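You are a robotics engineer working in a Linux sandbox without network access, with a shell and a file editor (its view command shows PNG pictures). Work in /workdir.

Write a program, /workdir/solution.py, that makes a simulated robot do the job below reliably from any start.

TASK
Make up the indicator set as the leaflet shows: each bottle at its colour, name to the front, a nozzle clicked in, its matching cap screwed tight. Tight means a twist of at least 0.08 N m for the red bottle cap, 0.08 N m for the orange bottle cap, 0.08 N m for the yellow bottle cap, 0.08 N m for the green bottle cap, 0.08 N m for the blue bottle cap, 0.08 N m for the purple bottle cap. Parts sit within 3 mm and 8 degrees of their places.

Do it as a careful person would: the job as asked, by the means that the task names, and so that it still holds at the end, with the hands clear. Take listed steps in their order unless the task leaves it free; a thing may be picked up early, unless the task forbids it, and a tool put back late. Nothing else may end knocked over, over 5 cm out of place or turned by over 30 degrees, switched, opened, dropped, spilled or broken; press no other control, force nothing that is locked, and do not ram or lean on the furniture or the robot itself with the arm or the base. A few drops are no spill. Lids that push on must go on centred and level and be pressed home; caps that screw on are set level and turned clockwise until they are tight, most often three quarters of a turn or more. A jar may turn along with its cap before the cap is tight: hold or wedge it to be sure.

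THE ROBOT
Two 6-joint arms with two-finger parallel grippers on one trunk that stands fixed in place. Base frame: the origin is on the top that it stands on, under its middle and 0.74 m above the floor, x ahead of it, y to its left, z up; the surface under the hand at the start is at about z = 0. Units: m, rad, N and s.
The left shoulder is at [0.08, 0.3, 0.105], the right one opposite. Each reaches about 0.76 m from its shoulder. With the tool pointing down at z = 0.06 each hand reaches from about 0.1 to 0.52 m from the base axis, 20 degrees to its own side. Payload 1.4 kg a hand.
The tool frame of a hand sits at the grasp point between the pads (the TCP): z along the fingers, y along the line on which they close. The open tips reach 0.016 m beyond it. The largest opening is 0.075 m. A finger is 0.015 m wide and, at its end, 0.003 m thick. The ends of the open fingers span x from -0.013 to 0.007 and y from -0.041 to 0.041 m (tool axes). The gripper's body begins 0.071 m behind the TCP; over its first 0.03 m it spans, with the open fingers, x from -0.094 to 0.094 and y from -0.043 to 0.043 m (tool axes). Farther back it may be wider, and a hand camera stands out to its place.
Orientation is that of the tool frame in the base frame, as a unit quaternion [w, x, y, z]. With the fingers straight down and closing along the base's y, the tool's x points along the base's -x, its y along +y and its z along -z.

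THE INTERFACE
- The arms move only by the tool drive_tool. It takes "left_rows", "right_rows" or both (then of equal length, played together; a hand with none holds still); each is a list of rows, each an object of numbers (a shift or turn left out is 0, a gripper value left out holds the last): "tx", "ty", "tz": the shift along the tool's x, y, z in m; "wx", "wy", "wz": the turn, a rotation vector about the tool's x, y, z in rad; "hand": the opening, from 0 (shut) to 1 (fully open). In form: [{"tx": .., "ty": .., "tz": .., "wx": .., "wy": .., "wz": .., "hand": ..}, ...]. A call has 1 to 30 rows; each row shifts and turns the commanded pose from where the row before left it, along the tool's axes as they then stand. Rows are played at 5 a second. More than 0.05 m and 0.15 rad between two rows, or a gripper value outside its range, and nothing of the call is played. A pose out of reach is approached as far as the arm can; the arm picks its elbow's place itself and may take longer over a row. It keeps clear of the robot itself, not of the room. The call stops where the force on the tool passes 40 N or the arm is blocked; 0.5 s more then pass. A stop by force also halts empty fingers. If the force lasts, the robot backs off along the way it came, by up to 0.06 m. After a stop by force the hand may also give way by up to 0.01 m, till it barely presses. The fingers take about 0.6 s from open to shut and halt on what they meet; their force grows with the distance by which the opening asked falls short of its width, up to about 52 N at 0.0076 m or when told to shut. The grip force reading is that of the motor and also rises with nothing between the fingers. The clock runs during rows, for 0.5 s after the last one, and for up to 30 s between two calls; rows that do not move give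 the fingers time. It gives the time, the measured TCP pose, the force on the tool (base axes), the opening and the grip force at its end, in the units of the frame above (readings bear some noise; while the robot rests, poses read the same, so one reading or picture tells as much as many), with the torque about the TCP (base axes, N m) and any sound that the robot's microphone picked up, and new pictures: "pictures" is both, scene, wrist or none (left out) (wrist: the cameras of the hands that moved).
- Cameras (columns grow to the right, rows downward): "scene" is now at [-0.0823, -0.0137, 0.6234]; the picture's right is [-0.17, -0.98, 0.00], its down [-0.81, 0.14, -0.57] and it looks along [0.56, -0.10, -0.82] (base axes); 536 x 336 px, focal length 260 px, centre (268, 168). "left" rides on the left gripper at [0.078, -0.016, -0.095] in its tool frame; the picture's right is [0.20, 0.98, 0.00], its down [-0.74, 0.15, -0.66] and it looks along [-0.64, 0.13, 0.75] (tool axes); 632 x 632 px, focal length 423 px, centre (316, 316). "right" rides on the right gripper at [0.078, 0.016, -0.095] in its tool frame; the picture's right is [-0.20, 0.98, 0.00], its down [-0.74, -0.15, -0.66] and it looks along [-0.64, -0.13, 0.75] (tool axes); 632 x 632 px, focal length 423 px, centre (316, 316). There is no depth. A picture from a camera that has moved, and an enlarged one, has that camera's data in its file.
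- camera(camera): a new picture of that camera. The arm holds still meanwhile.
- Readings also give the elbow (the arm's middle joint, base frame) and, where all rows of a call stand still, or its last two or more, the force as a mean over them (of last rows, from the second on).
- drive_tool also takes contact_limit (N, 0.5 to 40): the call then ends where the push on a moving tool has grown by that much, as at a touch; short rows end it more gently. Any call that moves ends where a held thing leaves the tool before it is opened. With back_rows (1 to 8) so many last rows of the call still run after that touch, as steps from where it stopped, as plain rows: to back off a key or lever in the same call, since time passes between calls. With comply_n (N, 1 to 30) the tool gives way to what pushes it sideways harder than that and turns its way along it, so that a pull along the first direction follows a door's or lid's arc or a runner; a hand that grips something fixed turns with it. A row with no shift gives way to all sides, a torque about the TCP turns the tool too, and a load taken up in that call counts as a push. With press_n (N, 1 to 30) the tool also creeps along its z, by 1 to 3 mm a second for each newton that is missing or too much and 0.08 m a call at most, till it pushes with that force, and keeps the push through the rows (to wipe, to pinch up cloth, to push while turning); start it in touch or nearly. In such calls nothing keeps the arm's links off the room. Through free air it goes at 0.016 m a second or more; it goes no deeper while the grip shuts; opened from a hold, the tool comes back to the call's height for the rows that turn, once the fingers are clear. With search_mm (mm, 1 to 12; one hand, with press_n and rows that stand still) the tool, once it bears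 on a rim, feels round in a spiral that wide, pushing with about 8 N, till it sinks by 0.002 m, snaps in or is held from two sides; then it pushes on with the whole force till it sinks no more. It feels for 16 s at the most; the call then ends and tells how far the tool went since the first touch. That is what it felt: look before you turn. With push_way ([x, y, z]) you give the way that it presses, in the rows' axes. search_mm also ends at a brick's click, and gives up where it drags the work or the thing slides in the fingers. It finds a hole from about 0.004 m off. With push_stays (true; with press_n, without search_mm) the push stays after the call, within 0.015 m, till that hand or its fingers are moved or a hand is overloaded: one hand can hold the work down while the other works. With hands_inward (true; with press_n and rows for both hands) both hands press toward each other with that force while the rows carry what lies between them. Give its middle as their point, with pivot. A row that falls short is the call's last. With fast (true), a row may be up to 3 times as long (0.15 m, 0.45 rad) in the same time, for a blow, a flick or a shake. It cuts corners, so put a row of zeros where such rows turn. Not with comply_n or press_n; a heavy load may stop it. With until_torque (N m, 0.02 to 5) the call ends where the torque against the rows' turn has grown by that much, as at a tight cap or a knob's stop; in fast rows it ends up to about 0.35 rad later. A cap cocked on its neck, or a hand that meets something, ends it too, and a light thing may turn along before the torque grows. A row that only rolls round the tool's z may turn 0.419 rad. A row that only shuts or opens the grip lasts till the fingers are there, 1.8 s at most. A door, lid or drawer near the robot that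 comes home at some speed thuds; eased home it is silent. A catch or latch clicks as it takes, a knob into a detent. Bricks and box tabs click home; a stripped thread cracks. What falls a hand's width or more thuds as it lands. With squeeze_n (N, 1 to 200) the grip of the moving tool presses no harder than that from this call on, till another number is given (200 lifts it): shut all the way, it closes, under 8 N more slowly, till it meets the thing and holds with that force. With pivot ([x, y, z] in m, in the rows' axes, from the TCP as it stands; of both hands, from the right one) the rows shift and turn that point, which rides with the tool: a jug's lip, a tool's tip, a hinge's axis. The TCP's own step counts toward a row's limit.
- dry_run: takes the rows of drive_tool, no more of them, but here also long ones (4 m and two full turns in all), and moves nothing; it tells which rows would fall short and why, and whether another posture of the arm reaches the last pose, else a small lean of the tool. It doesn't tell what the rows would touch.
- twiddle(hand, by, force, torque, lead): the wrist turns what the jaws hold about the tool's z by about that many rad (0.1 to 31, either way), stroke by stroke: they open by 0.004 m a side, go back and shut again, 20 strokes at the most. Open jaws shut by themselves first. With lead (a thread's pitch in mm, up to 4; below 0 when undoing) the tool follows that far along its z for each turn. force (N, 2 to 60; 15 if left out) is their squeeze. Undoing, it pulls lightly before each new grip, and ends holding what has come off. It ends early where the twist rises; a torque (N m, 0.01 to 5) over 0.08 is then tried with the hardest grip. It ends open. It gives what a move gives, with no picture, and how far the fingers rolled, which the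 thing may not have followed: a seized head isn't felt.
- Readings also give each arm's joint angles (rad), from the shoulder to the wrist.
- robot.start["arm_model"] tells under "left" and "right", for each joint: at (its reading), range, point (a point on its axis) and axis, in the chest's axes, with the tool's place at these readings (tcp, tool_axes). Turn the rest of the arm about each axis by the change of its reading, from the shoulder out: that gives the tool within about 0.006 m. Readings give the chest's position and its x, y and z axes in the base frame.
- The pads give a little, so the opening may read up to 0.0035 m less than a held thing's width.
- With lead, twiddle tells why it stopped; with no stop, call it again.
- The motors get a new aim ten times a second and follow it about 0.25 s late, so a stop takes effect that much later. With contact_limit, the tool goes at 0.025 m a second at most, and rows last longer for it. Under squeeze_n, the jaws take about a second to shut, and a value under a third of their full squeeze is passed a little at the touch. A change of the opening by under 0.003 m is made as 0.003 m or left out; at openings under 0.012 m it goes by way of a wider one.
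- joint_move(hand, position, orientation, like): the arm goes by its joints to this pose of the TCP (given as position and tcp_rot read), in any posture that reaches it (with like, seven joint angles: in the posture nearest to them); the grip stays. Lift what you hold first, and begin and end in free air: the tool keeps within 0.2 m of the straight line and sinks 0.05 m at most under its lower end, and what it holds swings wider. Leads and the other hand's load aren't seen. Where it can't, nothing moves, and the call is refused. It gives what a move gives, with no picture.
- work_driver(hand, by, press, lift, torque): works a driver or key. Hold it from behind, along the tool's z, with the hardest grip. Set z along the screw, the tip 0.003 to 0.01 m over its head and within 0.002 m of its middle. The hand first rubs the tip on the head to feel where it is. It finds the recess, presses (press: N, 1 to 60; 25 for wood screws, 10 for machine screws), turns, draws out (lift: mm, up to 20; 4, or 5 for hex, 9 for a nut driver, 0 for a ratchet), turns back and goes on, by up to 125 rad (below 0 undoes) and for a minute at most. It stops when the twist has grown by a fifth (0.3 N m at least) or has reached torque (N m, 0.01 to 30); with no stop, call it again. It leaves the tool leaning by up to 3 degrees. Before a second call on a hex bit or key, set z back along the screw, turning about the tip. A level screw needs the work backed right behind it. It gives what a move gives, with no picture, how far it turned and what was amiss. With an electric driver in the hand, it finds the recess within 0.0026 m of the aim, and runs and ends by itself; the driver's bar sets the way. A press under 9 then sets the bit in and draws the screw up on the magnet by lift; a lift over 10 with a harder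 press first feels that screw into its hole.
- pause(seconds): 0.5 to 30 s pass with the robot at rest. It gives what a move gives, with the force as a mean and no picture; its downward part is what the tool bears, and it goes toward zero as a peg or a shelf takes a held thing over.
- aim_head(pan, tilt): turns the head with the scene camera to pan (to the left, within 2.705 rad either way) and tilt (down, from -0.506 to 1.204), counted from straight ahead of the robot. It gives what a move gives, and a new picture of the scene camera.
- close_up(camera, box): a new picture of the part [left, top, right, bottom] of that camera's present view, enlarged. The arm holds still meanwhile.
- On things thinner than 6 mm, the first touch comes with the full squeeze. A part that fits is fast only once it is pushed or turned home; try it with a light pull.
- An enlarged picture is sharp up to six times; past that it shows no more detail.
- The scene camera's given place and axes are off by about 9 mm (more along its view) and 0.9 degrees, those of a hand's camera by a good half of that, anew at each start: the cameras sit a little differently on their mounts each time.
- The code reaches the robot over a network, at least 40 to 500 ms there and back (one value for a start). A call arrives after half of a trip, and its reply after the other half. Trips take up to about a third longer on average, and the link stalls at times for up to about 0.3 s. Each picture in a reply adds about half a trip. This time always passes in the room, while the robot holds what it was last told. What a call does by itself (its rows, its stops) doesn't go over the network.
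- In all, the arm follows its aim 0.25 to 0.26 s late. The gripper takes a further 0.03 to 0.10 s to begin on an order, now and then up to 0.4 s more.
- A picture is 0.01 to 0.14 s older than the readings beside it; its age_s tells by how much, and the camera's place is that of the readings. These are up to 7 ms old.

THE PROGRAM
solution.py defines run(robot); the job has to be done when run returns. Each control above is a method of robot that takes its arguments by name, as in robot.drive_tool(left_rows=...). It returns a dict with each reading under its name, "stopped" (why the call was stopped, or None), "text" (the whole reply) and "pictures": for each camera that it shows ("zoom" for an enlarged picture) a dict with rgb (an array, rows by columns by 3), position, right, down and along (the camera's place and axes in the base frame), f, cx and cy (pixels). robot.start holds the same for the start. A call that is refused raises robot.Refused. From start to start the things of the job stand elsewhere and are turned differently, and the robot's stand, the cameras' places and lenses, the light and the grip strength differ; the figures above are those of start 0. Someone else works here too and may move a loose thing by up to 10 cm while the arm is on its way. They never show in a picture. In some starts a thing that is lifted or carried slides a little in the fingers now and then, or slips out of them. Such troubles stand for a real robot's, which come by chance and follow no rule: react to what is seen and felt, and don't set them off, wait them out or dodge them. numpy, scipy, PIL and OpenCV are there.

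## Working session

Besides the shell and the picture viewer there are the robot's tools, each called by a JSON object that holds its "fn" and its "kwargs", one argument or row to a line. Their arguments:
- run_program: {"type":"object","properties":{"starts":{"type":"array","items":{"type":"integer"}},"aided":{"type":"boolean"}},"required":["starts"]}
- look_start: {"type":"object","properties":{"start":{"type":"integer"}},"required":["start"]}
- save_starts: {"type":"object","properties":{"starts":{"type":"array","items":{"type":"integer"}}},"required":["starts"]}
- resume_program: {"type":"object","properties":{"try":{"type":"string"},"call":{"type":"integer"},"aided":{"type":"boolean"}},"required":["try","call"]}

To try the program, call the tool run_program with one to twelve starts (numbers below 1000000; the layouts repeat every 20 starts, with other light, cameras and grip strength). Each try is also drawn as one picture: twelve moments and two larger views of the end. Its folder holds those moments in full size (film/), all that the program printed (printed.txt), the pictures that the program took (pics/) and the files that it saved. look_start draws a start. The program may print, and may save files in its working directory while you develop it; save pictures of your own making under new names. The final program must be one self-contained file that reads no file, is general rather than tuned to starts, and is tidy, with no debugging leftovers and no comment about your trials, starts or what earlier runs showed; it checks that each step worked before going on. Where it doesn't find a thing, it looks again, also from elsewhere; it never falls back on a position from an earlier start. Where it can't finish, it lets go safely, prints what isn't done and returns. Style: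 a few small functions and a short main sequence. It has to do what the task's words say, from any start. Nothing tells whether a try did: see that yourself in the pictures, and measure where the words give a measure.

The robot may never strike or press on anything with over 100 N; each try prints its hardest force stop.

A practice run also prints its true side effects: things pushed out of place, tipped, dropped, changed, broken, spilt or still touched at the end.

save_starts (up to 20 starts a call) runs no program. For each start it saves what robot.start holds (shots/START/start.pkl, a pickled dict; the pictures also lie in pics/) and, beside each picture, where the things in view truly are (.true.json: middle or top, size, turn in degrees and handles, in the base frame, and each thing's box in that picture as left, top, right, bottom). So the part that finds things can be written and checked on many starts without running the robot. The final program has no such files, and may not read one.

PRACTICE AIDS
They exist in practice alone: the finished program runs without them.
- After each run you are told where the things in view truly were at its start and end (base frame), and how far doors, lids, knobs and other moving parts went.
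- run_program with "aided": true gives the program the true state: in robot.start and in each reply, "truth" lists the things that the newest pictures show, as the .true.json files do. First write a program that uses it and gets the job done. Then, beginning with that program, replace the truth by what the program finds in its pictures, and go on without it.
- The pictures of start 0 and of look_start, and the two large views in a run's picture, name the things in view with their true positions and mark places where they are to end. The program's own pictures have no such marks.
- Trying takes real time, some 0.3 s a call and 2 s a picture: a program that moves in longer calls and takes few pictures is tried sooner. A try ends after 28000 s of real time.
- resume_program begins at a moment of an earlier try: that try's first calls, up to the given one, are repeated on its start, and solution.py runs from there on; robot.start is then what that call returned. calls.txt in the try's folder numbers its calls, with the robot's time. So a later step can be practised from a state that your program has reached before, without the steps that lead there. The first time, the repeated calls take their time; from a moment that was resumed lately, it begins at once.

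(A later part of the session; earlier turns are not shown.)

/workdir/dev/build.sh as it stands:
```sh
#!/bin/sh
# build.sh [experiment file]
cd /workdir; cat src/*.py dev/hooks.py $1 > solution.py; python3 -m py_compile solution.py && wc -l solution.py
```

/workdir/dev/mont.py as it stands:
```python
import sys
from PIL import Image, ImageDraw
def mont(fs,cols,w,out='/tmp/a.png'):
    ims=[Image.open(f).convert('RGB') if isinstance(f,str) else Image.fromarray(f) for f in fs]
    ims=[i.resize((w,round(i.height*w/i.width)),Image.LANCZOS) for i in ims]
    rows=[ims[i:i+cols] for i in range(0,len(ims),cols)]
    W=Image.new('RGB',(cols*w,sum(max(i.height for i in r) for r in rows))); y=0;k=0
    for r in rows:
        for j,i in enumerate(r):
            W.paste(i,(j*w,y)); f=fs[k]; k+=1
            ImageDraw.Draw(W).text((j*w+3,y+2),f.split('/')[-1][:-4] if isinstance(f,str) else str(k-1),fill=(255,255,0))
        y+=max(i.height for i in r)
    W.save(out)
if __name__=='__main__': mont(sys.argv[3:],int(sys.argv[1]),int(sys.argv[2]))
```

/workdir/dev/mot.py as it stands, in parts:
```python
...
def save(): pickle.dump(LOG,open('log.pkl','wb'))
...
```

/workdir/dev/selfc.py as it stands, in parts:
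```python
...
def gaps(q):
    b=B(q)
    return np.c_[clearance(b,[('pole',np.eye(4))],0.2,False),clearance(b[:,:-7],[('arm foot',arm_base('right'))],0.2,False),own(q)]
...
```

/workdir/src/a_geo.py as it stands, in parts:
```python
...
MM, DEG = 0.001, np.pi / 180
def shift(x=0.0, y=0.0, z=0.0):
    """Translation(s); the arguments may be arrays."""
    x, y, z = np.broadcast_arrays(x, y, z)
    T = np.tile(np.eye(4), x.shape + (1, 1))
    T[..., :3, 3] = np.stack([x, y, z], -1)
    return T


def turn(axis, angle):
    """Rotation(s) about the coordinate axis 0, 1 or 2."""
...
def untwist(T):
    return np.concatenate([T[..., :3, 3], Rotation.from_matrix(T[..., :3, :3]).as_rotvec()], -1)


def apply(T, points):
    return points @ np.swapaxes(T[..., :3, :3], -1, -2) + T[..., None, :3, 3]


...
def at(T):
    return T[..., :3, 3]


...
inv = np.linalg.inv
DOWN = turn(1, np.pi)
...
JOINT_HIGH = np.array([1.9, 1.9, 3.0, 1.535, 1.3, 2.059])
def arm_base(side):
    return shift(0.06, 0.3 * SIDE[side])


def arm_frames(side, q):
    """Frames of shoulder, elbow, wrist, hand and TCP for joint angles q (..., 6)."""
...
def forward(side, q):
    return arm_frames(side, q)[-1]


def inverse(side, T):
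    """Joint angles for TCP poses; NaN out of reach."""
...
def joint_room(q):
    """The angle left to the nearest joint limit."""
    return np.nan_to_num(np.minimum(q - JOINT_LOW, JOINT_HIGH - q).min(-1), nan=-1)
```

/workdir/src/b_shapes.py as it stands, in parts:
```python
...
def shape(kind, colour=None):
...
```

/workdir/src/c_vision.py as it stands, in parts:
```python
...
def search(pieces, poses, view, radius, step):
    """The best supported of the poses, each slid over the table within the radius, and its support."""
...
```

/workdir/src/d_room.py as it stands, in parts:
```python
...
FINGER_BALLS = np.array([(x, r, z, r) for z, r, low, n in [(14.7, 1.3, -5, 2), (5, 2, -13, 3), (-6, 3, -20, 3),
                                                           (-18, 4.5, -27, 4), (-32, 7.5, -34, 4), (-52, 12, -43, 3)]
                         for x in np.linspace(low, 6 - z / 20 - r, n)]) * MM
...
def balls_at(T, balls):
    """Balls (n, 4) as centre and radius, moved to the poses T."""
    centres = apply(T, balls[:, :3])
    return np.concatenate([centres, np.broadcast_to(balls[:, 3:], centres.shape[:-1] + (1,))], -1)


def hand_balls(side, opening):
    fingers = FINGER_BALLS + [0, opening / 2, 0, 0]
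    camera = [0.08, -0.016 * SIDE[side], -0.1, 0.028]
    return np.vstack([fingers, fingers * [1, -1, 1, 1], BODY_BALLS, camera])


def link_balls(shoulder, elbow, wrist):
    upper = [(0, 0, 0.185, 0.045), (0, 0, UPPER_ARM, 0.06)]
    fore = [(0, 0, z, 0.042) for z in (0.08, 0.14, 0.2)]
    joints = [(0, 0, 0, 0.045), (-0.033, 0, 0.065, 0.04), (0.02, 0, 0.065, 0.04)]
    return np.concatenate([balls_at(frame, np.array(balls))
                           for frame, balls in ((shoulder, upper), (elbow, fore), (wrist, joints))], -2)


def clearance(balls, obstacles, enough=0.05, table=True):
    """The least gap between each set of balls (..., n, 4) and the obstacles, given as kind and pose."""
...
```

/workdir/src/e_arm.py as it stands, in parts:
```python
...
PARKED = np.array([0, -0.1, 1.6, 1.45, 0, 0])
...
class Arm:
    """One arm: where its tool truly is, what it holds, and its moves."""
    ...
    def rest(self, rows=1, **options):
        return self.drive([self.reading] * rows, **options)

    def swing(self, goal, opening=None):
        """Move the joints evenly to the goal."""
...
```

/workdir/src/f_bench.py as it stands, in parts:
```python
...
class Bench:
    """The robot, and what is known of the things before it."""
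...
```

```bash
cd /workdir && for r in 018_start25 018_start21; do echo $r; awk '/ bring$/{b=1;c=""} b&&/calib/{c=$0} b&&/ hold /{sub(/.*jump/,"",c); sub(/resid.*sd/,"",c); print substr($0,1,6), c; b=0}' runs/$r/log.txt; done; python3 - <<'E'
__name__='x'
exec(open('/workdir/dev/selfc.py').read())
class B0: pass
a=Arm(None,'right'); a.errors=np.zeros(15)
obs=[('pole',np.eye(4)),('arm foot',arm_base('right'))]
gb=a.gaps(bad,0.04,obs); go=a.gaps(ok,0.04,obs)
print(np.sort(gb*1e3).round()[-20:], (go<0.0025).mean())
E
(python3 dev/fake.py 0 1 2 3 4 5 6 7 8 9 > /tmp/f1.txt 2>&1 &  python3 dev/fake.py 10 11 12 13 14 15 16 17 18 19 > /tmp/f2.txt 2>&1; wait; cat /tmp/f1.txt /tmp/f2.txt)
```

```text
018_start25
[  66   [0.4 -0.1 0.3 | 0.1 -0.1 0.1]  [0.47 0.41 0.29 0.22 0.29 0.08]
[  85   [-0.2 -0.4 0.3 | 0.1 -0.1 -0.1]  [0.46 0.36 0.25 0.18 0.28 0.07]
[ 102   [-0.3 0.1 -0.0 | -0.0 0.0 -0.1]  [0.44 0.56 0.66 0.33 0.29 0.15]
[ 119   [0.0 0.3 -0.3 | 0.0 -0.0 -0.1]  [0.53 0.57 0.76 0.33 0.33 0.25]
[ 142   [-0.7 0.5 -0.8 | 0.2 0.1 -0.1]  [0.89 0.79 1.09 0.27 0.3  0.25]
[ 159   [1.1 0.3 0.6 | 0.1 -0.1 -0.1]  [0.54 0.52 0.49 0.29 0.32 0.11]
[ 178   [-0.1 0.2 -0.2 | 0.0 -0.0 0.1]  [0.47 0.57 0.71 0.33 0.31 0.15]
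[ 195   [0.1 -0.5 0.2 | -0.0 -0.0 0.0]  [0.68 0.6  0.74 0.24 0.31 0.09]
[ 217   [0.1 -0.2 0.0 | 0.1 -0.1 0.1]  [0.61 0.61 0.64 0.23 0.28 0.08]
[ 241   [0.1 0.4 -0.9 | -0.2 -0.1 0.1]  [0.65 0.62 0.71 0.25 0.3  0.1 ]
[ 260   [-0.1 0.2 -0.0 | -0.1 -0.0 -0.0]  [0.59 0.57 0.69 0.22 0.28 0.08]
[ 275   [0.3 0.4 0.1 | 0.0 -0.1 -0.2]  [0.68 0.54 0.42 0.21 0.29 0.07]
[ 305  
[ 316  
[ 324  
018_start21
[  61   [0.1 -0.5 0.4 | 0.1 -0.0 0.0]  [0.47 0.42 0.29 0.22 0.28 0.08]
[  83   [0.2 0.4 -0.5 | 0.1 -0.0 0.1]  [0.46 0.59 0.63 0.33 0.27 0.1 ]
[ 100   [-0.9 0.5 -0.4 | 0.1 0.1 -0.1]  [0.43 0.56 0.62 0.33 0.27 0.13]
[ 123   [-0.9 0.3 -0.0 | 0.0 0.1 -0.1]  [0.51 0.56 0.76 0.33 0.33 0.26]
[ 139   [-0.5 -0.0 -0.5 | 0.2 0.1 -0.2]  [1.27 1.35 1.2  0.27 0.28 0.24]
[ 157   [1.5 1.1 1.0 | 0.2 -0.2 -0.1]  [0.54 0.51 0.53 0.3  0.33 0.11]
[ 179  
[ 199   [0.0 -0.7 -0.0 | 0.0 -0.0 0.2]  [0.62 0.6  0.72 0.24 0.28 0.07]
[ 219   [-0.1 -0.4 0.4 | -0.0 0.0 0.1]  [0.75 0.69 0.67 0.28 0.32 0.12]
[ 239   [0.0 0.4 0.1 | -0.1 -0.1 0.1]  [0.65 0.65 0.78 0.26 0.31 0.11]
[ 256   [-0.1 0.4 0.2 | -0.1 -0.1 0.1]  [0.6  0.59 0.78 0.24 0.29 0.08]
[ 278   [0.0 0.6 0.9 | 0.1 -0.0 0.2]  [0.66 0.61 0.7  0.23 0.3  0.12]
[ 286   [0.2 -0.1 0.4 | -0.1 -0.1 0.1]  [0.65 0.59 0.69 0.23 0.31 0.13]
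[ 338   [-0.9 -0.1 -0.4 | 0.1 0.1 -0.1]  [0.35 0.55 0.94 0.29 0.23 0.09]
[ 375  
[ 451   [-0.2 -0.0 -0.3 | -0.2 -0.0 0.1]  [0.62 0.63 0.77 0.27 0.31 0.11]
[ 510   [-0.0 1.0 0.5 | 0.0 -0.0 0.0]  [0.7  0.54 0.54 0.23 0.32 0.08]
[ 579   [0.2 0.8 0.4 | -0.0 -0.1 -0.1]  [0.7  0.53 0.4  0.2  0.31 0.07]
[ 651  
[-4. -3. -3. -3. -3. -3. -2. -2. -2. -2. -2. -2. -2. -1. -1. -1. -1. -1. -1. -1.] 0.35555555555555557
Trouble at yellow: the yellow cap cannot be gripped where it is.
Trouble at purple: the purple cap cannot be got to its place.
Trouble at yellow: the yellow cap cannot be gripped where it is.
Trouble at purple: the purple cap cannot be got to its place.
Trouble at yellow: the yellow cap cannot be gripped where it is.
Trouble at purple: the purple cap cannot be got to its place.
Trouble at yellow: the yellow cap cannot be gripped where it is.
Trouble at purple: the purple cap cannot be got to its place.
Trouble at yellow: the yellow cap cannot be gripped where it is.
Trouble at purple: the purple cap cannot be got to its place.
0 | rL0>0+ oR10>10+ yL20>20+ draw gL0>0+ gR0>0+ bL40>40+ bR0>0+ pR10>10+ | nR10>10 nR0>0 nR0>0 nR0>0 nR0>0 nR10>10 | rR0>0/R24s10 oR0>0/R31s0 draw gR0>0- gR35>55/R26s0 bR0>0/R17s0 draw draw draw draw draw draw draw draw draw draw draw draw draw draw draw draw draw draw draw draw draw draw draw draw draw draw draw draw draw t 1156 calls 605 cpu 33 UNDONE
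1 | rL30>30+ oL0>0+ yL10>10+ gL10>10+ bL0>0+ bR0>0+ pL0>0+ pR0>0+ | nL10>10 nL10>10 nR10>10 nR10>10 nR10>10 nR20>20- nR35>55 | rR20>20/L25s10 oR10>10/L21s10 yR30>30/R22s10 gR0>0/R26s10 bR0>0/R31s0 pR0>0/R31s0 t 1019 calls 501 cpu 14 
Trouble at purple: the nozzle cannot be got to its place.
Trouble at purple: the nozzle cannot be got to its place.
2 | rL20>20+ oL0>0+ yL10>10+ gL10>10+ bL0>0+ bR0>0+ pL0>0+ pR0>0+ | nL10>10 nL10>10 nR10>10 nR10>10 nR0>0 draw draw draw draw draw draw draw draw draw nR0>0- nR30>60 | rR0>0- rR30>60/L25s10 oR10>10/L22s10 yR0>0/R23s10 gR0>0/R25s10 bR0>0/R31s0 pR0>0/R31s0 t 1167 calls 583 cpu 21 
3 | rL0>0+ oL0>0+ yL10>10+ gL20>20+ bL20>20+ bR0>0+ pR30>30+ | nR10>10 nR10>10 nR10>10 nR0>0 nR10>10 nR35>55 | rR10>10/L23s10 oR40>50/R23s20 yR0>0/R25s10 gR10>10/R31s0 bR40>50/R31s0 pR0>0/R31s0 t 997 calls 480 cpu 13 
4 | rL10>10+ oL0>0+ yL0>0+ gL10>10+ bL0>0+ bR0>0+ pL0>0+ pR0>0+ | nL10>10 nR10>10 nR10>10 nR10>10 nL15>15- nL35>55 nR0>0- nR35>55 | rR20>20/L25s10 oR10>10/L21s10 yR35>55/R23s10 gR0>0/R26s10 bR30>60/R31s0 pR0>0/R31s0 t 1058 calls 518 cpu 11 
5 | rL10>10+ oL0>0+ yL0>0+ gL10>10+ bL10>10+ pL0>0+ pR0>0+ | nL10>10 nL10>10 nR10>10 nR10>10 nR20>20 draw nR40>50 | rR30>30/L31s0 oR15>15- oR30>60/L25s10 yR10>10/L21s10 gR0>0/R23s10 bR0>0/R31s0 pR35>55/R31s0 t 1026 calls 497 cpu 10 
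6 | rL10>10+ oL0>0+ yL10>10+ gL10>10+ bL0>0+ bR0>0+ pL0>0+ pR0>0+ | nL0>0 nL10>10 nR10>10 nR10>10 nR10>10 nR0>0- nR30>60 | rR20>20/L25s10 oR10>10/L22s10 yR0>0/R23s10 gR0>0/R26s10 bR0>0/R31s0 pR35>55/R31s0 t 1021 calls 501 cpu 9 
7 | rL10>10+ oL0>0+ yL0>0+ gL10>10+ bL0>0+ bR0>0+ pL0>0+ pR0>0+ | nL10>10 nR10>10 nR10>10 nR0>0 nR0>0 nL0>0- nR40>50 | rR40>50/L25s10 oR10>10/L22s10 yR0>0/R23s10 gR10>10/R26s10 bR0>0/R31s0 pR0>0/R31s0 t 1027 calls 502 cpu 8 
8 | rL20>20+ oL0>0+ yL0>0+ gL10>10+ bL0>0+ bR0>0+ pL0>0+ pR0>0+ | nL10>10 nR10>10 nR10>10 nR0>0 nR0>0 nR0>0- nR30>60 | rR20>20/L25s10 oR10>10/L22s10 yR0>0/R22s10 gR0>0/R26s10 bR0>0/R31s0 pR0>0/R31s0 t 1021 calls 501 cpu 10 
9 | rL10>10+ oL0>0+ yL10>10+ gL20>20+ bL0>0+ bR0>0+ pR10>10+ | nL10>10 nR10>10 nR10>10 nR10>10 nR10>10 nR10>10 | rR0>0- rR35>55/L23s10 oR0>0/R22s10 yR35>55/R25s10 gR0>0/R31s0 bR0>0- bR35>55/R31s0 pR0>0/R31s0 t 1019 calls 500 cpu 10 
Trouble at purple: the nozzle cannot be got to its place.
Trouble at purple: the nozzle cannot be got to its place.
Trouble at purple: the nozzle cannot be got to its place.
Trouble at purple: the nozzle cannot be got to its place.
Trouble at purple: the nozzle cannot be got to its place.
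10 | rL10>10+ oL0>0+ yL10>10+ gL20>20+ bL0>0+ bR0>0+ pL0>0+ pR0>0+ | nR10>10 nR0>0 nR0>0 nR10>10 draw nL20>20- nR40>50 draw draw draw draw draw draw draw draw draw draw draw draw draw draw draw draw draw draw draw draw draw draw draw draw draw | rR10>10/L25s10 oR10>10/R25s10 draw yR10>10/R31s0 gR0>0- gR40>50/R31s0 bR0>0- bR35>55/R24s0 t 1294 calls 662 cpu 33 UNDONE
11 | rL0>0+ oL0>0+ yL0>0+ gL10>10+ gL0>0+ bL10>10+ pL0>0+ pR0>0+ | nL10>10 nL10>10 nL10>10 nR0>0 nR0>0 nR10>10 | rR0>0- rR35>55/L31s0 oR0>0- oR35>55/L31s0 yR0>0- yR35>55/L24s10 gR0>0/R25s10 bR0>0/R31s0 pR0>0/R31s0 t 1071 calls 517 cpu 16 
12 | rL0>0+ oL0>0+ yL0>0+ gL10>10+ bL0>0+ bR0>0+ pL20>20+ pR0>0+ | nL10>10 nR10>10 nR0>0 nR0>0 nR10>10 nR20>20 | rR20>20/L31s0 oR10>10/L25s10 yR0>0/R25s10 gR0>0/R31s0 bR0>0/R31s0 pR0>0/R23s10 t 997 calls 481 cpu 12 
13 | rL0>0+ oL0>0+ yL10>10+ gL10>10+ bL0>0+ bR0>0+ pL0>0+ pR0>0+ | nL10>10 nR10>10 nR10>10 nR0>0 nR0>0 nL0>0- nR40>50 | rR20>20/L25s10 oR10>10/L22s10 yR35>55/R23s10 gR0>0- gR35>55/R26s10 bR0>0/R31s0 pR0>0/R31s0 t 1061 calls 519 cpu 13 
14 | rL10>10+ oL0>0+ yL0>0+ gL10>10+ bL0>0+ bR0>0+ pL0>0+ pR0>0+ | nL10>10 nL10>10 nR10>10 nR0>0 nR0>0 nR0>0- nR30>60 | rR20>20/L25s10 oR10>10/L22s10 yR0>0/R23s10 gR30>60/R25s10 bR0>0/R31s0 pR0>0/R31s0 t 1028 calls 508 cpu 13 
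15 | rL10>10+ oL0>0+ yL0>0+ gL10>10+ bL20>20+ pL0>0+ pR0>0+ | nL0>0 nL10>10 nR10>10 nR10>10 nR10>10 nR40>50 | rR20>20- rR35>55/L31s0 oR20>20/L25s10 yR10>10/L21s10 gR0>0- gR35>55/R23s10 bR0>0/R26s10 pR0>0/R31s0 t 1019 calls 502 cpu 9 
Trouble at green: there is no clear way for the right arm.
Trouble at blue: the blue cap cannot be got to its place.
Trouble at purple: there is no room to turn the purple cap.
Trouble at blue: the blue cap cannot be got to its place.
Trouble at purple: there is no room to turn the purple cap.
Trouble at blue: the blue cap cannot be got to its place.
Trouble at purple: there is no room to turn the purple cap.
Trouble at blue: the blue cap cannot be got to its place.
Trouble at purple: there is no room to turn the purple cap.
Trouble at blue: the blue cap cannot be got to its place.
Trouble at purple: there is no room to turn the purple cap.
16 | rL10>10+ oL0>0+ yL0>0+ draw gL0>0+ gR0 bL10>10+ bR20>20+ pL0>0+ pR10>10+ gR20>0+ | nR10>10 nR0>0 nR0>0 nR0>0 nR10>10 nR10>10 | rR10>10/L31s0 oR0>0/R31s0 yR0>0/R31s0 draw gR0>0- gR35>55/R25s0 draw draw draw draw draw pR10>10 draw draw draw draw draw draw draw draw draw draw draw draw draw draw draw draw draw draw draw draw t 1227 calls 636 cpu 36 UNDONE
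17 | rL0>0+ oL0>0+ yL10>10+ gL10>10+ bL0>0+ bR0>0+ pL0>0+ pR0>0+ | nR10>10 nR0>0 nR0>0 nR0>0 nR0>0 nL0>0- nR35>55 | rR30>30- rR35>55/L25s10 oR0>0/R25s10 yR15>15- yR30>60/R31s0 gR0>0/R31s0 bR35>55/R26s0 pR0>0/R17s0 t 1085 calls 530 cpu 12 
18 | rL0>0+ draw oL0>0+ yL0>0+ gL0>0+ bL0>0+ pL10>10+ | nL0>0 nL0>0 nL0>0 nL10>10 nR10>10 nL40>50 | rR0>0+ rL0>0/L28s0 oR20>20/L31s0 yR0>0- yR35>55/L31s0 gR0>0/L23s10 bR0>0/R26s10 pR0>0/R31s0 t 1008 calls 487 cpu 10 
19 | rL0>0+ oL0>0+ yL0>0+ gL10>10+ bL0>0+ bR0>0+ pL0>0+ pR0>0+ | nL10>10 nR10>10 nR0>0 nR0>0 nL40>50 draw nR30>60 | rR20>20/L31s0 oR0>0- oR35>55/L25s10 yR15>15- yR35>55/R25s10 gR0>0/R31s0 bR0>0/R31s0 pR0>0/R23s10 t 1077 calls 520 cpu 10 
```

```bash
cd /workdir && cat dev/top.py; python3 dev/top.py 0 2 10 16
```

```text
__name__='x'
exec(open('/workdir/dev/fake.py').read())
sys.path.insert(0,'/workdir/dev')
from mont import mont
BG=dict(red=(255,0,0),orange=(255,140,0),yellow=(220,200,0),green=(0,170,0),blue=(0,0,255),purple=(160,0,200))
def top(b,title,k=600):
    im=np.full((int(0.8*k),int(1.25*k),3),235,'u1'); px=lambda p:np.c_[(0.62-p[:,1])*k,(0.75-p[:,0])*k].astype(np.int32)
    for kind,pose in b.obstacles(None):
        t=next((t for t in b.things if t.pose is pose),None)
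        for pr in PRISMS[kind][:1]:
            c=apply(pose,box(pr[0:2],pr[2:4],pr[4:6])) if kind!='leaflet' else t.bodies()[0]
            cv2.polylines(im,[cv2.convexHull(px(c))],True,BG.get(t and t.colour,(60,60,60)),1,cv2.LINE_AA)
    cv2.putText(im,title,(5,20),0,0.6,(0,0,0),1); return im
ims=[]
for n in map(int,sys.argv[1:]):
    fk,b=setup(n,np.random.default_rng(n)); ims.append(top(b,str(n)))
    lf=[t for t in LAY[n] if t['name']=='leaflet']
    print(n,'rack',P(b.rack.pose),'leaf',P(b.leaflet.pose),heading(b.leaflet.pose[:3,1])/DEG,lf and (lf[0]['centre'],lf[0]['yaw']),'block',P(b.block.pose))
mont(ims,2,750)
0 rack (228.5,-162.2,0.0 h-0 l0.0) leaf (439.2,-197.3,0.9 h-4 l26.0) 85.75373880816346 ([0.516, -0.205, 0.133], -93.0) block (330.0,-210.0,0.0 h-3 l0.0)
2 rack (277.6,-60.9,0.0 h-1 l0.0) leaf (459.6,-64.3,0.5 h-4 l26.0) 86.13390354172678 ([0.551, -0.07, 0.133], -93.0) block (361.0,-29.0,0.0 h-8 l0.0)
10 rack (226.4,-112.6,0.0 h-0 l0.0) leaf (452.2,9.4,0.4 h-4 l26.0) 86.11980744841644 ([0.519, -0.004, 0.133], -93.0) block (325.0,-57.0,0.0 h-17 l0.0)
16 rack (177.7,-115.4,0.0 h1 l0.0) leaf (359.5,-187.6,-0.1 h3 l26.0) 92.82904888170317 ([0.45, -0.185, 0.133], -87.0) block (269.0,-113.0,0.0 h-1 l0.0)
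```

View /tmp/a.png

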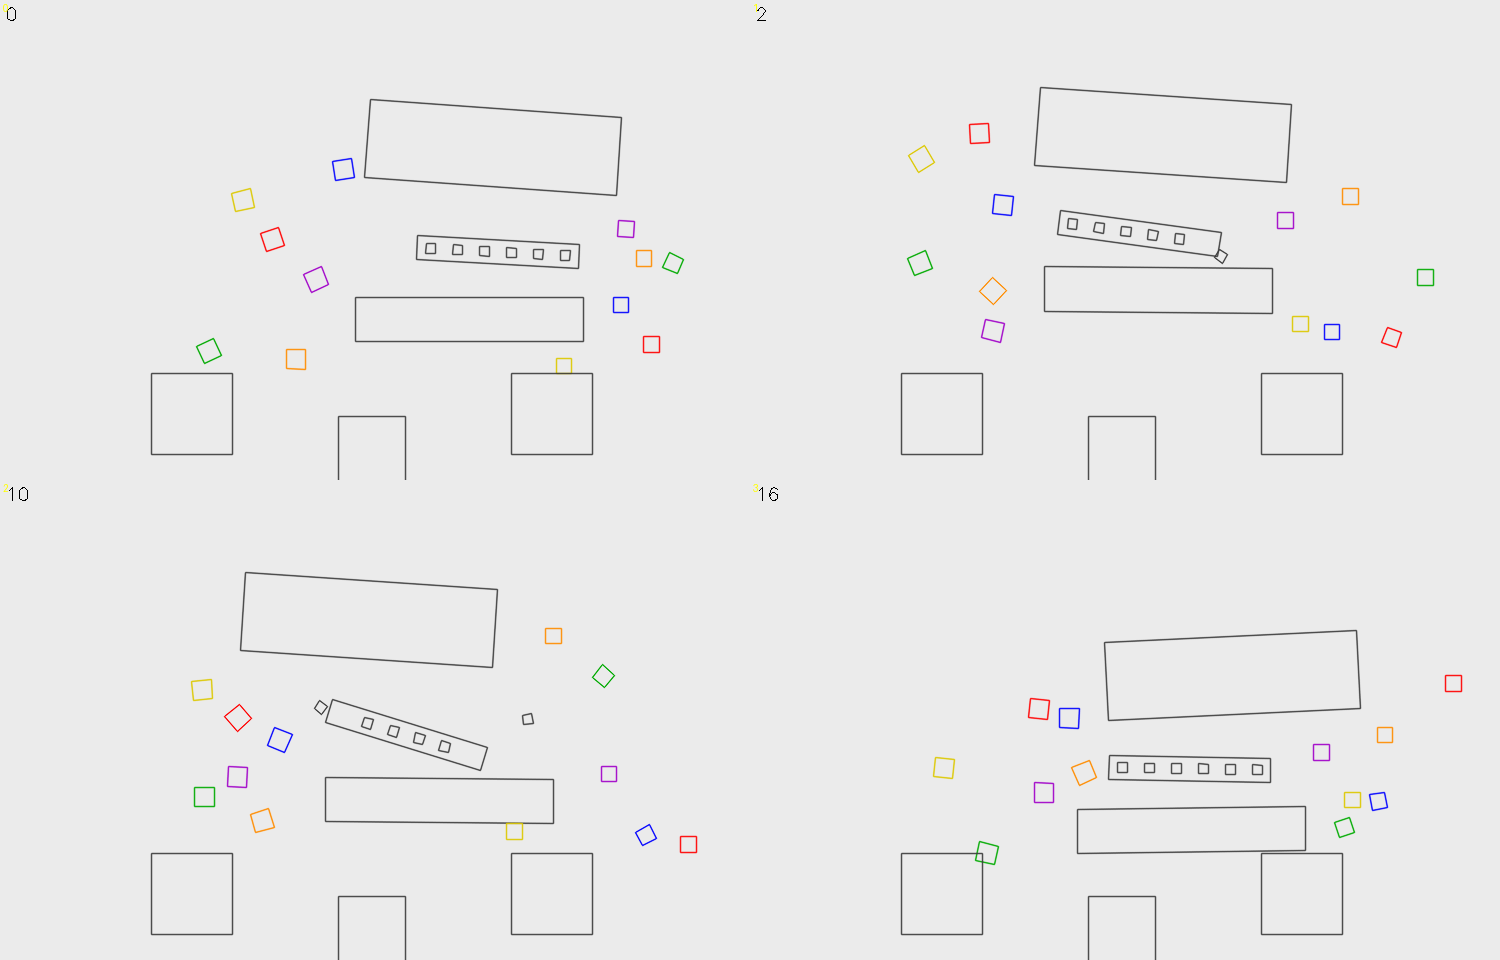

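```bash
cd /workdir && cat > dev/exp11.py <<'E'

def experiment(robot):
    bench = Bench(robot)
    arm = bench.arms[1]; out = []
    rng = np.random.default_rng(1)
    arm.swing(np.minimum(arm.q + [0, -0.1, 0, 0.1, 0, 0], JOINT_HIGH - 0.05))
    for opening, count in ((0.04, 1300), (0.07, 300), (0.015, 300)):
      arm.swing(PARKED, opening); arm.rest(4); n = 0
      while n < count:
        a, r = rng.uniform(-100, 100) * DEG, rng.uniform(0.05, 0.11)
        T = shift(0.06 + r * np.cos(a), -0.3 + r * np.sin(a), rng.choice([0.02, 0.048, 0.092, 0.15])) @ turn(2, rng.uniform(-np.pi, np.pi)) @ turn(1, rng.uniform(-40, 40) * DEG) @ DOWN
        line = shift(np.cos(a) * np.linspace(0.088, 0, 23), np.sin(a) * np.linspace(0.088, 0, 23)) @ T
        q = inverse('right', line); fine = joint_room(q) > 0.02
        k = np.argmin(fine) if not fine.all() else len(q)
        if k < 10: continue
        q = q[:k]
        poses = np.concatenate([[arm.reading], forward('right', np.linspace(arm.q, q[0], 8)[1:]), line[1:k]])
        rows = [dict(zip(("tx", "ty", "tz", "wx", "wy", "wz"), s)) for s in untwist(inv(poses[:-1]) @ poses[1:]).round(6).tolist()]
        out.append((opening, q, robot.dry_run(right_rows=rows)['text'])); n += 1
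    _pk.dump(out, open('dry.pkl', 'wb'))
E
sh dev/build.sh dev/exp11.py
```

```text
1699 solution.py
```

{"fn": "run_program", "kwargs": {
  "starts": [21],
  "aided": true
}}

```text
start 21: the program ran to its end; ended at 98 s after 1907 calls; force stops 0; side effects: none; picture: runs/022_start21/film.png
truly, at the start (base frame, m): red dropper bottle middle [0.52, 0.228, 0.038], turned -146.0 degrees; orange dropper bottle middle [0.287, 0.195, 0.038], turned -122.0 degrees; yellow dropper bottle middle [0.375, 0.367, 0.038], turned 67.0 degrees; green dropper bottle middle [0.276, 0.354, 0.038], turned -95.0 degrees; blue dropper bottle middle [0.376, 0.237, 0.038], turned -60.0 degrees; purple dropper bottle middle [0.294, 0.301, 0.038], turned -91.0 degrees; orange bottle cap middle [0.452, -0.351, 0.02], turned -98.0 degrees; yellow bottle cap middle [0.23, -0.255, 0.02], turned -106.0 degrees; green bottle cap middle [0.369, -0.459, 0.02], turned -65.0 degrees; blue bottle cap middle [0.316, -0.365, 0.02], turned -59.0 degrees; dropper nozzle middle [0.416, -0.227, 0.008], turned -43.0 degrees; purple bottle cap middle [0.276, -0.3, 0.02], turned -73.0 degrees; leaflet middle [0.569, -0.035, 0.133], turned -94.0 degrees; nozzle block middle [0.402, -0.004, 0.008], turned -87.0 degrees
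truly, at the end (base frame, m): red dropper bottle middle [0.52, 0.228, 0.038], turned -146.0 degrees; orange dropper bottle middle [0.287, 0.195, 0.038], turned -122.0 degrees; yellow dropper bottle middle [0.375, 0.367, 0.038], turned 67.0 degrees; green dropper bottle middle [0.276, 0.354, 0.038], turned -95.0 degrees; blue dropper bottle middle [0.376, 0.237, 0.038], turned -60.0 degrees; purple dropper bottle middle [0.294, 0.301, 0.038], turned -91.0 degrees; red bottle cap middle [0.249, -0.424, 0.02], turned -118.0 degrees; orange bottle cap middle [0.452, -0.351, 0.02], turned -98.0 degrees; yellow bottle cap middle [0.23, -0.255, 0.02], turned -106.0 degrees; green bottle cap middle [0.369, -0.459, 0.02], turned -65.0 degrees; blue bottle cap middle [0.316, -0.365, 0.02], turned -59.0 degrees; dropper nozzle middle [0.416, -0.227, 0.008], turned -43.0 degrees; purple bottle cap middle [0.276, -0.3, 0.02], turned -73.0 degrees; nozzle block middle [0.402, -0.004, 0.008], turned -87.0 degrees; leaflet middle [0.569, -0.035, 0.133], turned -94.0 degrees
calls 7 clock 84.3 real 637 cpu 7
```

```bash
cd /workdir && cat > dev/selfc4.py <<'E'
exec(open('/workdir/dev/lib.py').read())
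import re,collections
D=pickle.load(open('runs/022_start21/dry.pkl','rb'))
Bq,Bo,Oq,Oo=[],[],[],[]; cnt=collections.Counter()
for o,q,t in D:
    m=re.search(r'\(row (\d+): ([^;]*);',t)
    if not m: Oq.append(q[-1]); Oo.append(o); cnt['ok']+=1; continue
    k=int(m.group(1))-7; cnt[m.group(2)]+=1
    if k>0 and 'body' in m.group(2): Bq.append((q[k-1]+q[k])/2); Bo.append(o)
Bq,Bo,Oq,Oo=map(np.array,(Bq,Bo,Oq,Oo))
def own(q,o,P):
    sh,el,wr,hand,tool=arm_frames('right',q)
    hb=np.array([hand_balls('right',x) for x in o]); H=apply(tool,hb[...,:3]); R=hb[...,3]
    base=H-at(arm_base('right')); up=apply(inv(sh),H)
    return base,up,R
if __name__=='__main__':
  print(cnt,len(Bq))
  base,up,R=own(Bq,Bo,None); nf=2*len(FINGER_BALLS)
  im=np.full((800,1500,3),255,'u1')
  cyl=np.linalg.norm(base[...,:2],axis=-1)-R
  T=forward('right',Bq)
  for j,z in enumerate([0.02,0.048,0.092,0.15]):
    s=abs(T[:,2,3]-z)<0.003; cx,cy=370+(j%2)*750,330+(j//2)*400
    cv2.circle(im,(cx,cy),3,(0,0,0),-1)
    for r in (0.04,0.06,0.08): cv2.circle(im,(cx,cy),int(r*2000),(200,200,200),1)
    for b,c,r,o in zip(base[s],cyl[s],R[s],Bo[s]):
        i=c.argmin(); p=b[i,:2]*(1-r[i]/np.linalg.norm(b[i,:2]))
        col=(255,0,0) if i<nf else (0,160,0) if i<len(r)-2 else (0,0,255)
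        cv2.circle(im,(int(cx-p[1]*2000),int(cy-p[0]*2000)),2,col,-1)
  Image.fromarray(im).save('/tmp/a.png')
E
python3 dev/selfc4.py
```

```text
Counter({"the arm would meet the robot's body": 1498, 'ok': 402}) 1260
```

View /tmp/a.png

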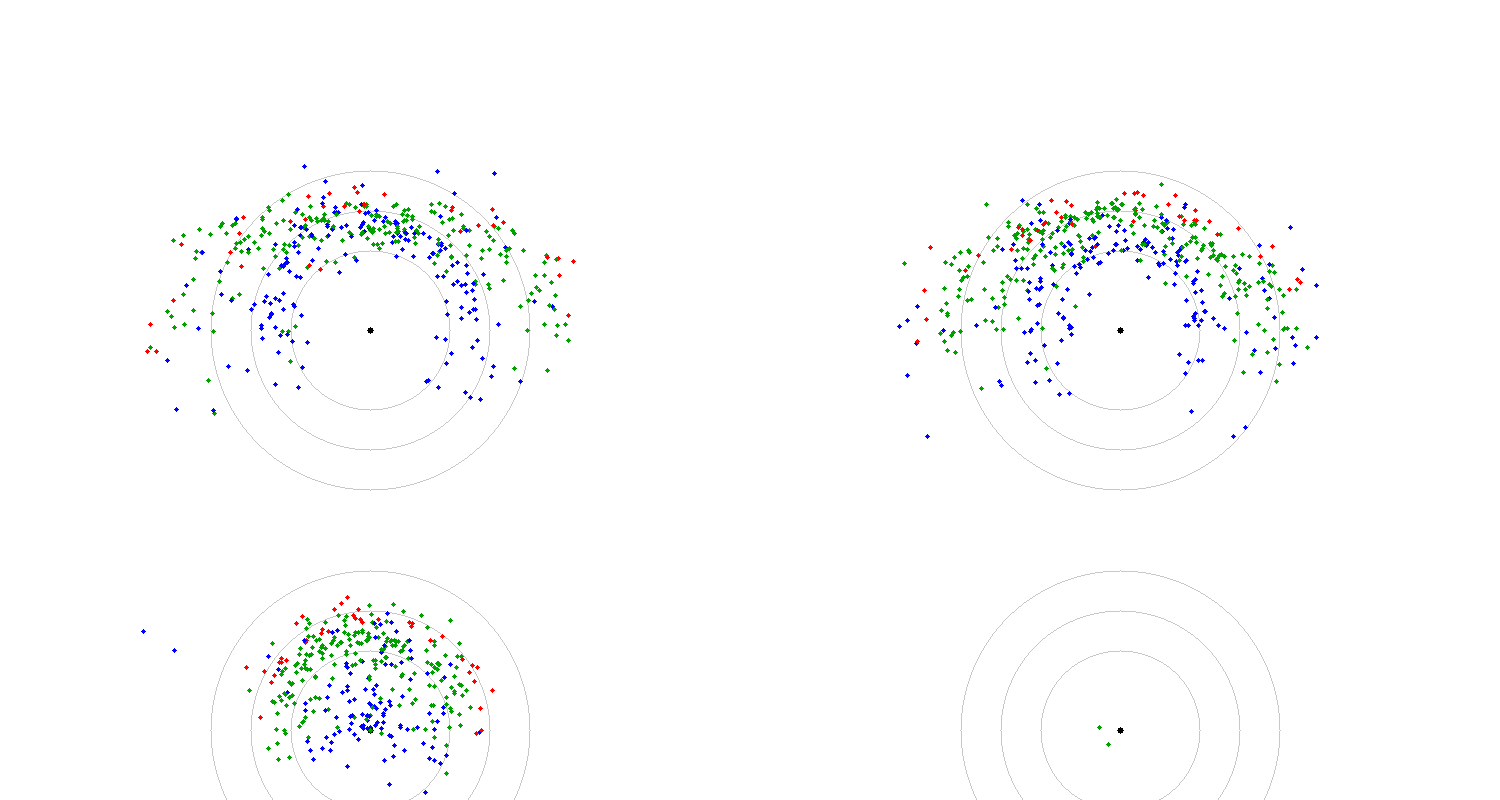

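```bash
cd /workdir && cat > dev/selfc5.py <<'E'
__name__='x'
exec(open('/workdir/dev/selfc4.py').read())
q=np.vstack([Bq,Oq]); o=np.r_[Bo,Oo]; isb=np.arange(len(q))<len(Bq)
sh,el,wr,hand,tool=arm_frames('right',q)
keep=clearance(np.concatenate([balls_at(tool,hand_balls('right',0.04)),link_balls(sh,el,wr)],-2),[('pole',np.eye(4))],0.1,False)>0
q,o,isb,sh,tool=q[keep],o[keep],isb[keep],sh[keep],tool[keep]
Tb=inv(arm_base('right'))@tool; Ts=inv(sh)@tool
F0=np.array([(0,2,12,3),(-10,5,-30,10),(5,15,-50,12),(-45,15,-60,12)],float)
S0=np.array([(-80,35,-75,18),(5,35,-80,18),(-44,0,-140,35)],float); C0=np.array([(80,16,-98,25),(45,8,-110,15)],float)
B0=np.array([-12,38,96,30,47,80,25,8,35,0,0,15.,0,0])
def unpack(p):
    a=len(F0)*4; b=a+len(S0)*4; c=b+len(C0)*4
    return p[:a].reshape(-1,4)*MM,p[a:b].reshape(-1,4)*MM,p[b:c].reshape(-1,4)*MM,p[c:]*MM
def G(p,parts=False):
    F,S,C,b=unpack(p)
    Fo=F[None]+np.array([0,1,0,0])*(o[:,None,None]*b[12]*100+0.02+b[13])*1.0
    fixed=np.broadcast_to(np.vstack([S,S*[1,-1,1,1],C]),(len(o),2*len(S)+len(C),4))
    hb=np.concatenate([Fo,Fo*[1,-1,1,1],fixed],1); r=hb[...,3]
    base=apply(Tb,hb[...,:3]); up=apply(Ts,hb[...,:3])
    plate=np.linalg.norm(np.maximum(abs(base-[b[0],0,0])-b[1:4],0),axis=-1)
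    cyl=np.hypot(np.maximum(np.linalg.norm(base[...,:2],axis=-1)-b[4],0),np.maximum(base[...,2]-b[5],0))
    ua=np.sqrt((up[...,0]-b[10])**2+np.maximum(abs(up[...,1])-abs(b[7]),0)**2+np.minimum(up[...,2],0)**2)-b[6]
    s=np.sqrt(up[...,0]**2+np.maximum(abs(up[...,1])-abs(b[9]),0)**2+up[...,2]**2)-b[8]
    g=np.stack([g-r for g in (plate,cyl,ua,s)],1)-b[11]
    return g if parts else g.min((1,2))
p0=np.r_[F0.ravel(),S0.ravel(),C0.ravel(),B0]; p0[-2]=0; p0[-5]=5
def res(p):
    g=G(p)/MM; return np.r_[np.where(isb,g,np.minimum(g,0)),(p-p0)/15]
r=least_squares(res,p0,loss='soft_l1',f_scale=2,max_nfev=60)
g=G(r.x)/MM; print('rms',g[isb].std(),np.percentile(g[isb],[0,1,10,50,90,99,100]).round(1),'ok viol',np.sort(g[~isb])[:5].round(1))
for x in unpack(r.x): print((x/MM).round())
gp=G(r.x,True)[isb]; k=gp.reshape(len(gp),-1).argmin(1); print(np.bincount(k//gp.shape[2]),np.bincount(k%gp.shape[2]))
E
time python3 dev/selfc5.py
```

```text
rms 3.7382525284968757 [-17.9 -10.9  -4.   -0.1   4.5   9.7  19.6] ok viol [-5.8 -5.8 -5.4 -4.8 -4.4]
[[  9.   7.   5.  -0.]
 [-12.   4. -38.   8.]
 [ -3.   7. -55.  16.]
 [-50.   6. -61.  17.]]
[[ -80.   33.  -67.   17.]
 [  -5.   35.  -79.   10.]
 [ -44.    0. -140.   35.]]
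[[  86.   20. -105.   18.]
 [  46.    9. -110.   13.]]
[ -3.  47. 113.  50.  49.  86.  28.  11.  45.  -0.   1.   1.   5. -12.]
[428   7 114 692] [158  44 131  69 195  56 144  48  39  41   0  32  44   1 228  11]
real	0m13.385s
user	0m18.722s
sys	0m0.102s
```

```bash
cd /workdir && cat > dev/selfc6.py <<'E'
__name__='x'
exec(open('/workdir/dev/selfc4.py').read())
q=np.vstack([Bq,Oq]); o=np.r_[Bo,Oo]; isb=np.arange(len(q))<len(Bq)
sh,el,wr,hand,tool=arm_frames('right',q)
keep=clearance(np.concatenate([balls_at(tool,hand_balls('right',0.04)),link_balls(sh,el,wr)],-2),[('pole',np.eye(4))],0.1,False)>0
q,o,isb,sh,tool=q[keep],o[keep],isb[keep],sh[keep],tool[keep]
Tb=inv(arm_base('right'))@tool; Ts=inv(sh)@tool
h0=hand_balls('right',0); dh=hand_balls('right',1)-h0
def G(p,parts=False):
    b=p*MM; hb=h0+dh*(o[:,None,None]+b[0]); r=hb[...,3].copy(); r[:,-1]+=b[9]; r[:,2*len(FINGER_BALLS):-1]+=b[10]
    base=apply(Tb,hb[...,:3]); up=apply(Ts,hb[...,:3])
    plate=np.linalg.norm(np.maximum(abs(base)-b[1:4],0),axis=-1)-b[8]
    ua=np.sqrt(up[...,0]**2+np.maximum(abs(up[...,1])-abs(b[4]),0)**2+np.minimum(up[...,2],0)**2)-b[5]
    s=np.linalg.norm(up-[b[11],0,b[7]],axis=-1)-b[6]
    g=np.stack([g-r for g in (plate,ua,s)],1)
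    return g if parts else g.min((1,2))
for fix in ([],[10,11,7,4],[9,10,11,7,4]):
  p0=np.array([20,40,105,40,8,25,45,0,8,0,0,0.]); p0[fix]=0; free=[i for i in range(12) if i not in fix]
  def full(x): p=p0.copy(); p[free]=x; return p
  def res(x):
    g=G(full(x))/MM; return np.where(isb,g,np.minimum(g,0))
  r=least_squares(res,p0[free],loss='soft_l1',f_scale=2,max_nfev=40); p=full(r.x)
  g=G(p)/MM; print('rms',g[isb].std().round(1),np.percentile(g[isb],[0,1,10,50,90,99,100]).round(1),'ok viol',np.sort(g[~isb])[:5].round(1),p.round())
E
time python3 dev/selfc6.py
```

```text
rms 4.0 [-14.1  -8.5  -4.    0.1   4.8  13.1  23.2] ok viol [-6.1 -6.1 -4.3 -4.  -4. ] [  4.  61. 127.  43.   4.  34.  47.  -7.  -3. -11. -16.  -2.]
rms 4.5 [-18.1 -13.7  -4.9   0.2   5.7  11.3  21.1] ok viol [-7.2 -6.7 -5.3 -4.8 -4.4] [ 22.  49. 116.  43.   0.  28.  39.   0.  -3.  -3.   0.   0.]
rms 4.5 [-17.  -13.2  -4.8   0.2   5.8  11.4  22.3] ok viol [-6.7 -6.1 -4.5 -4.3 -4.3] [ 24.  50. 114.  43.   0.  24.  38.   0.  -3.   0.   0.   0.]
real	0m22.950s
user	0m24.773s
sys	0m6.923s
```

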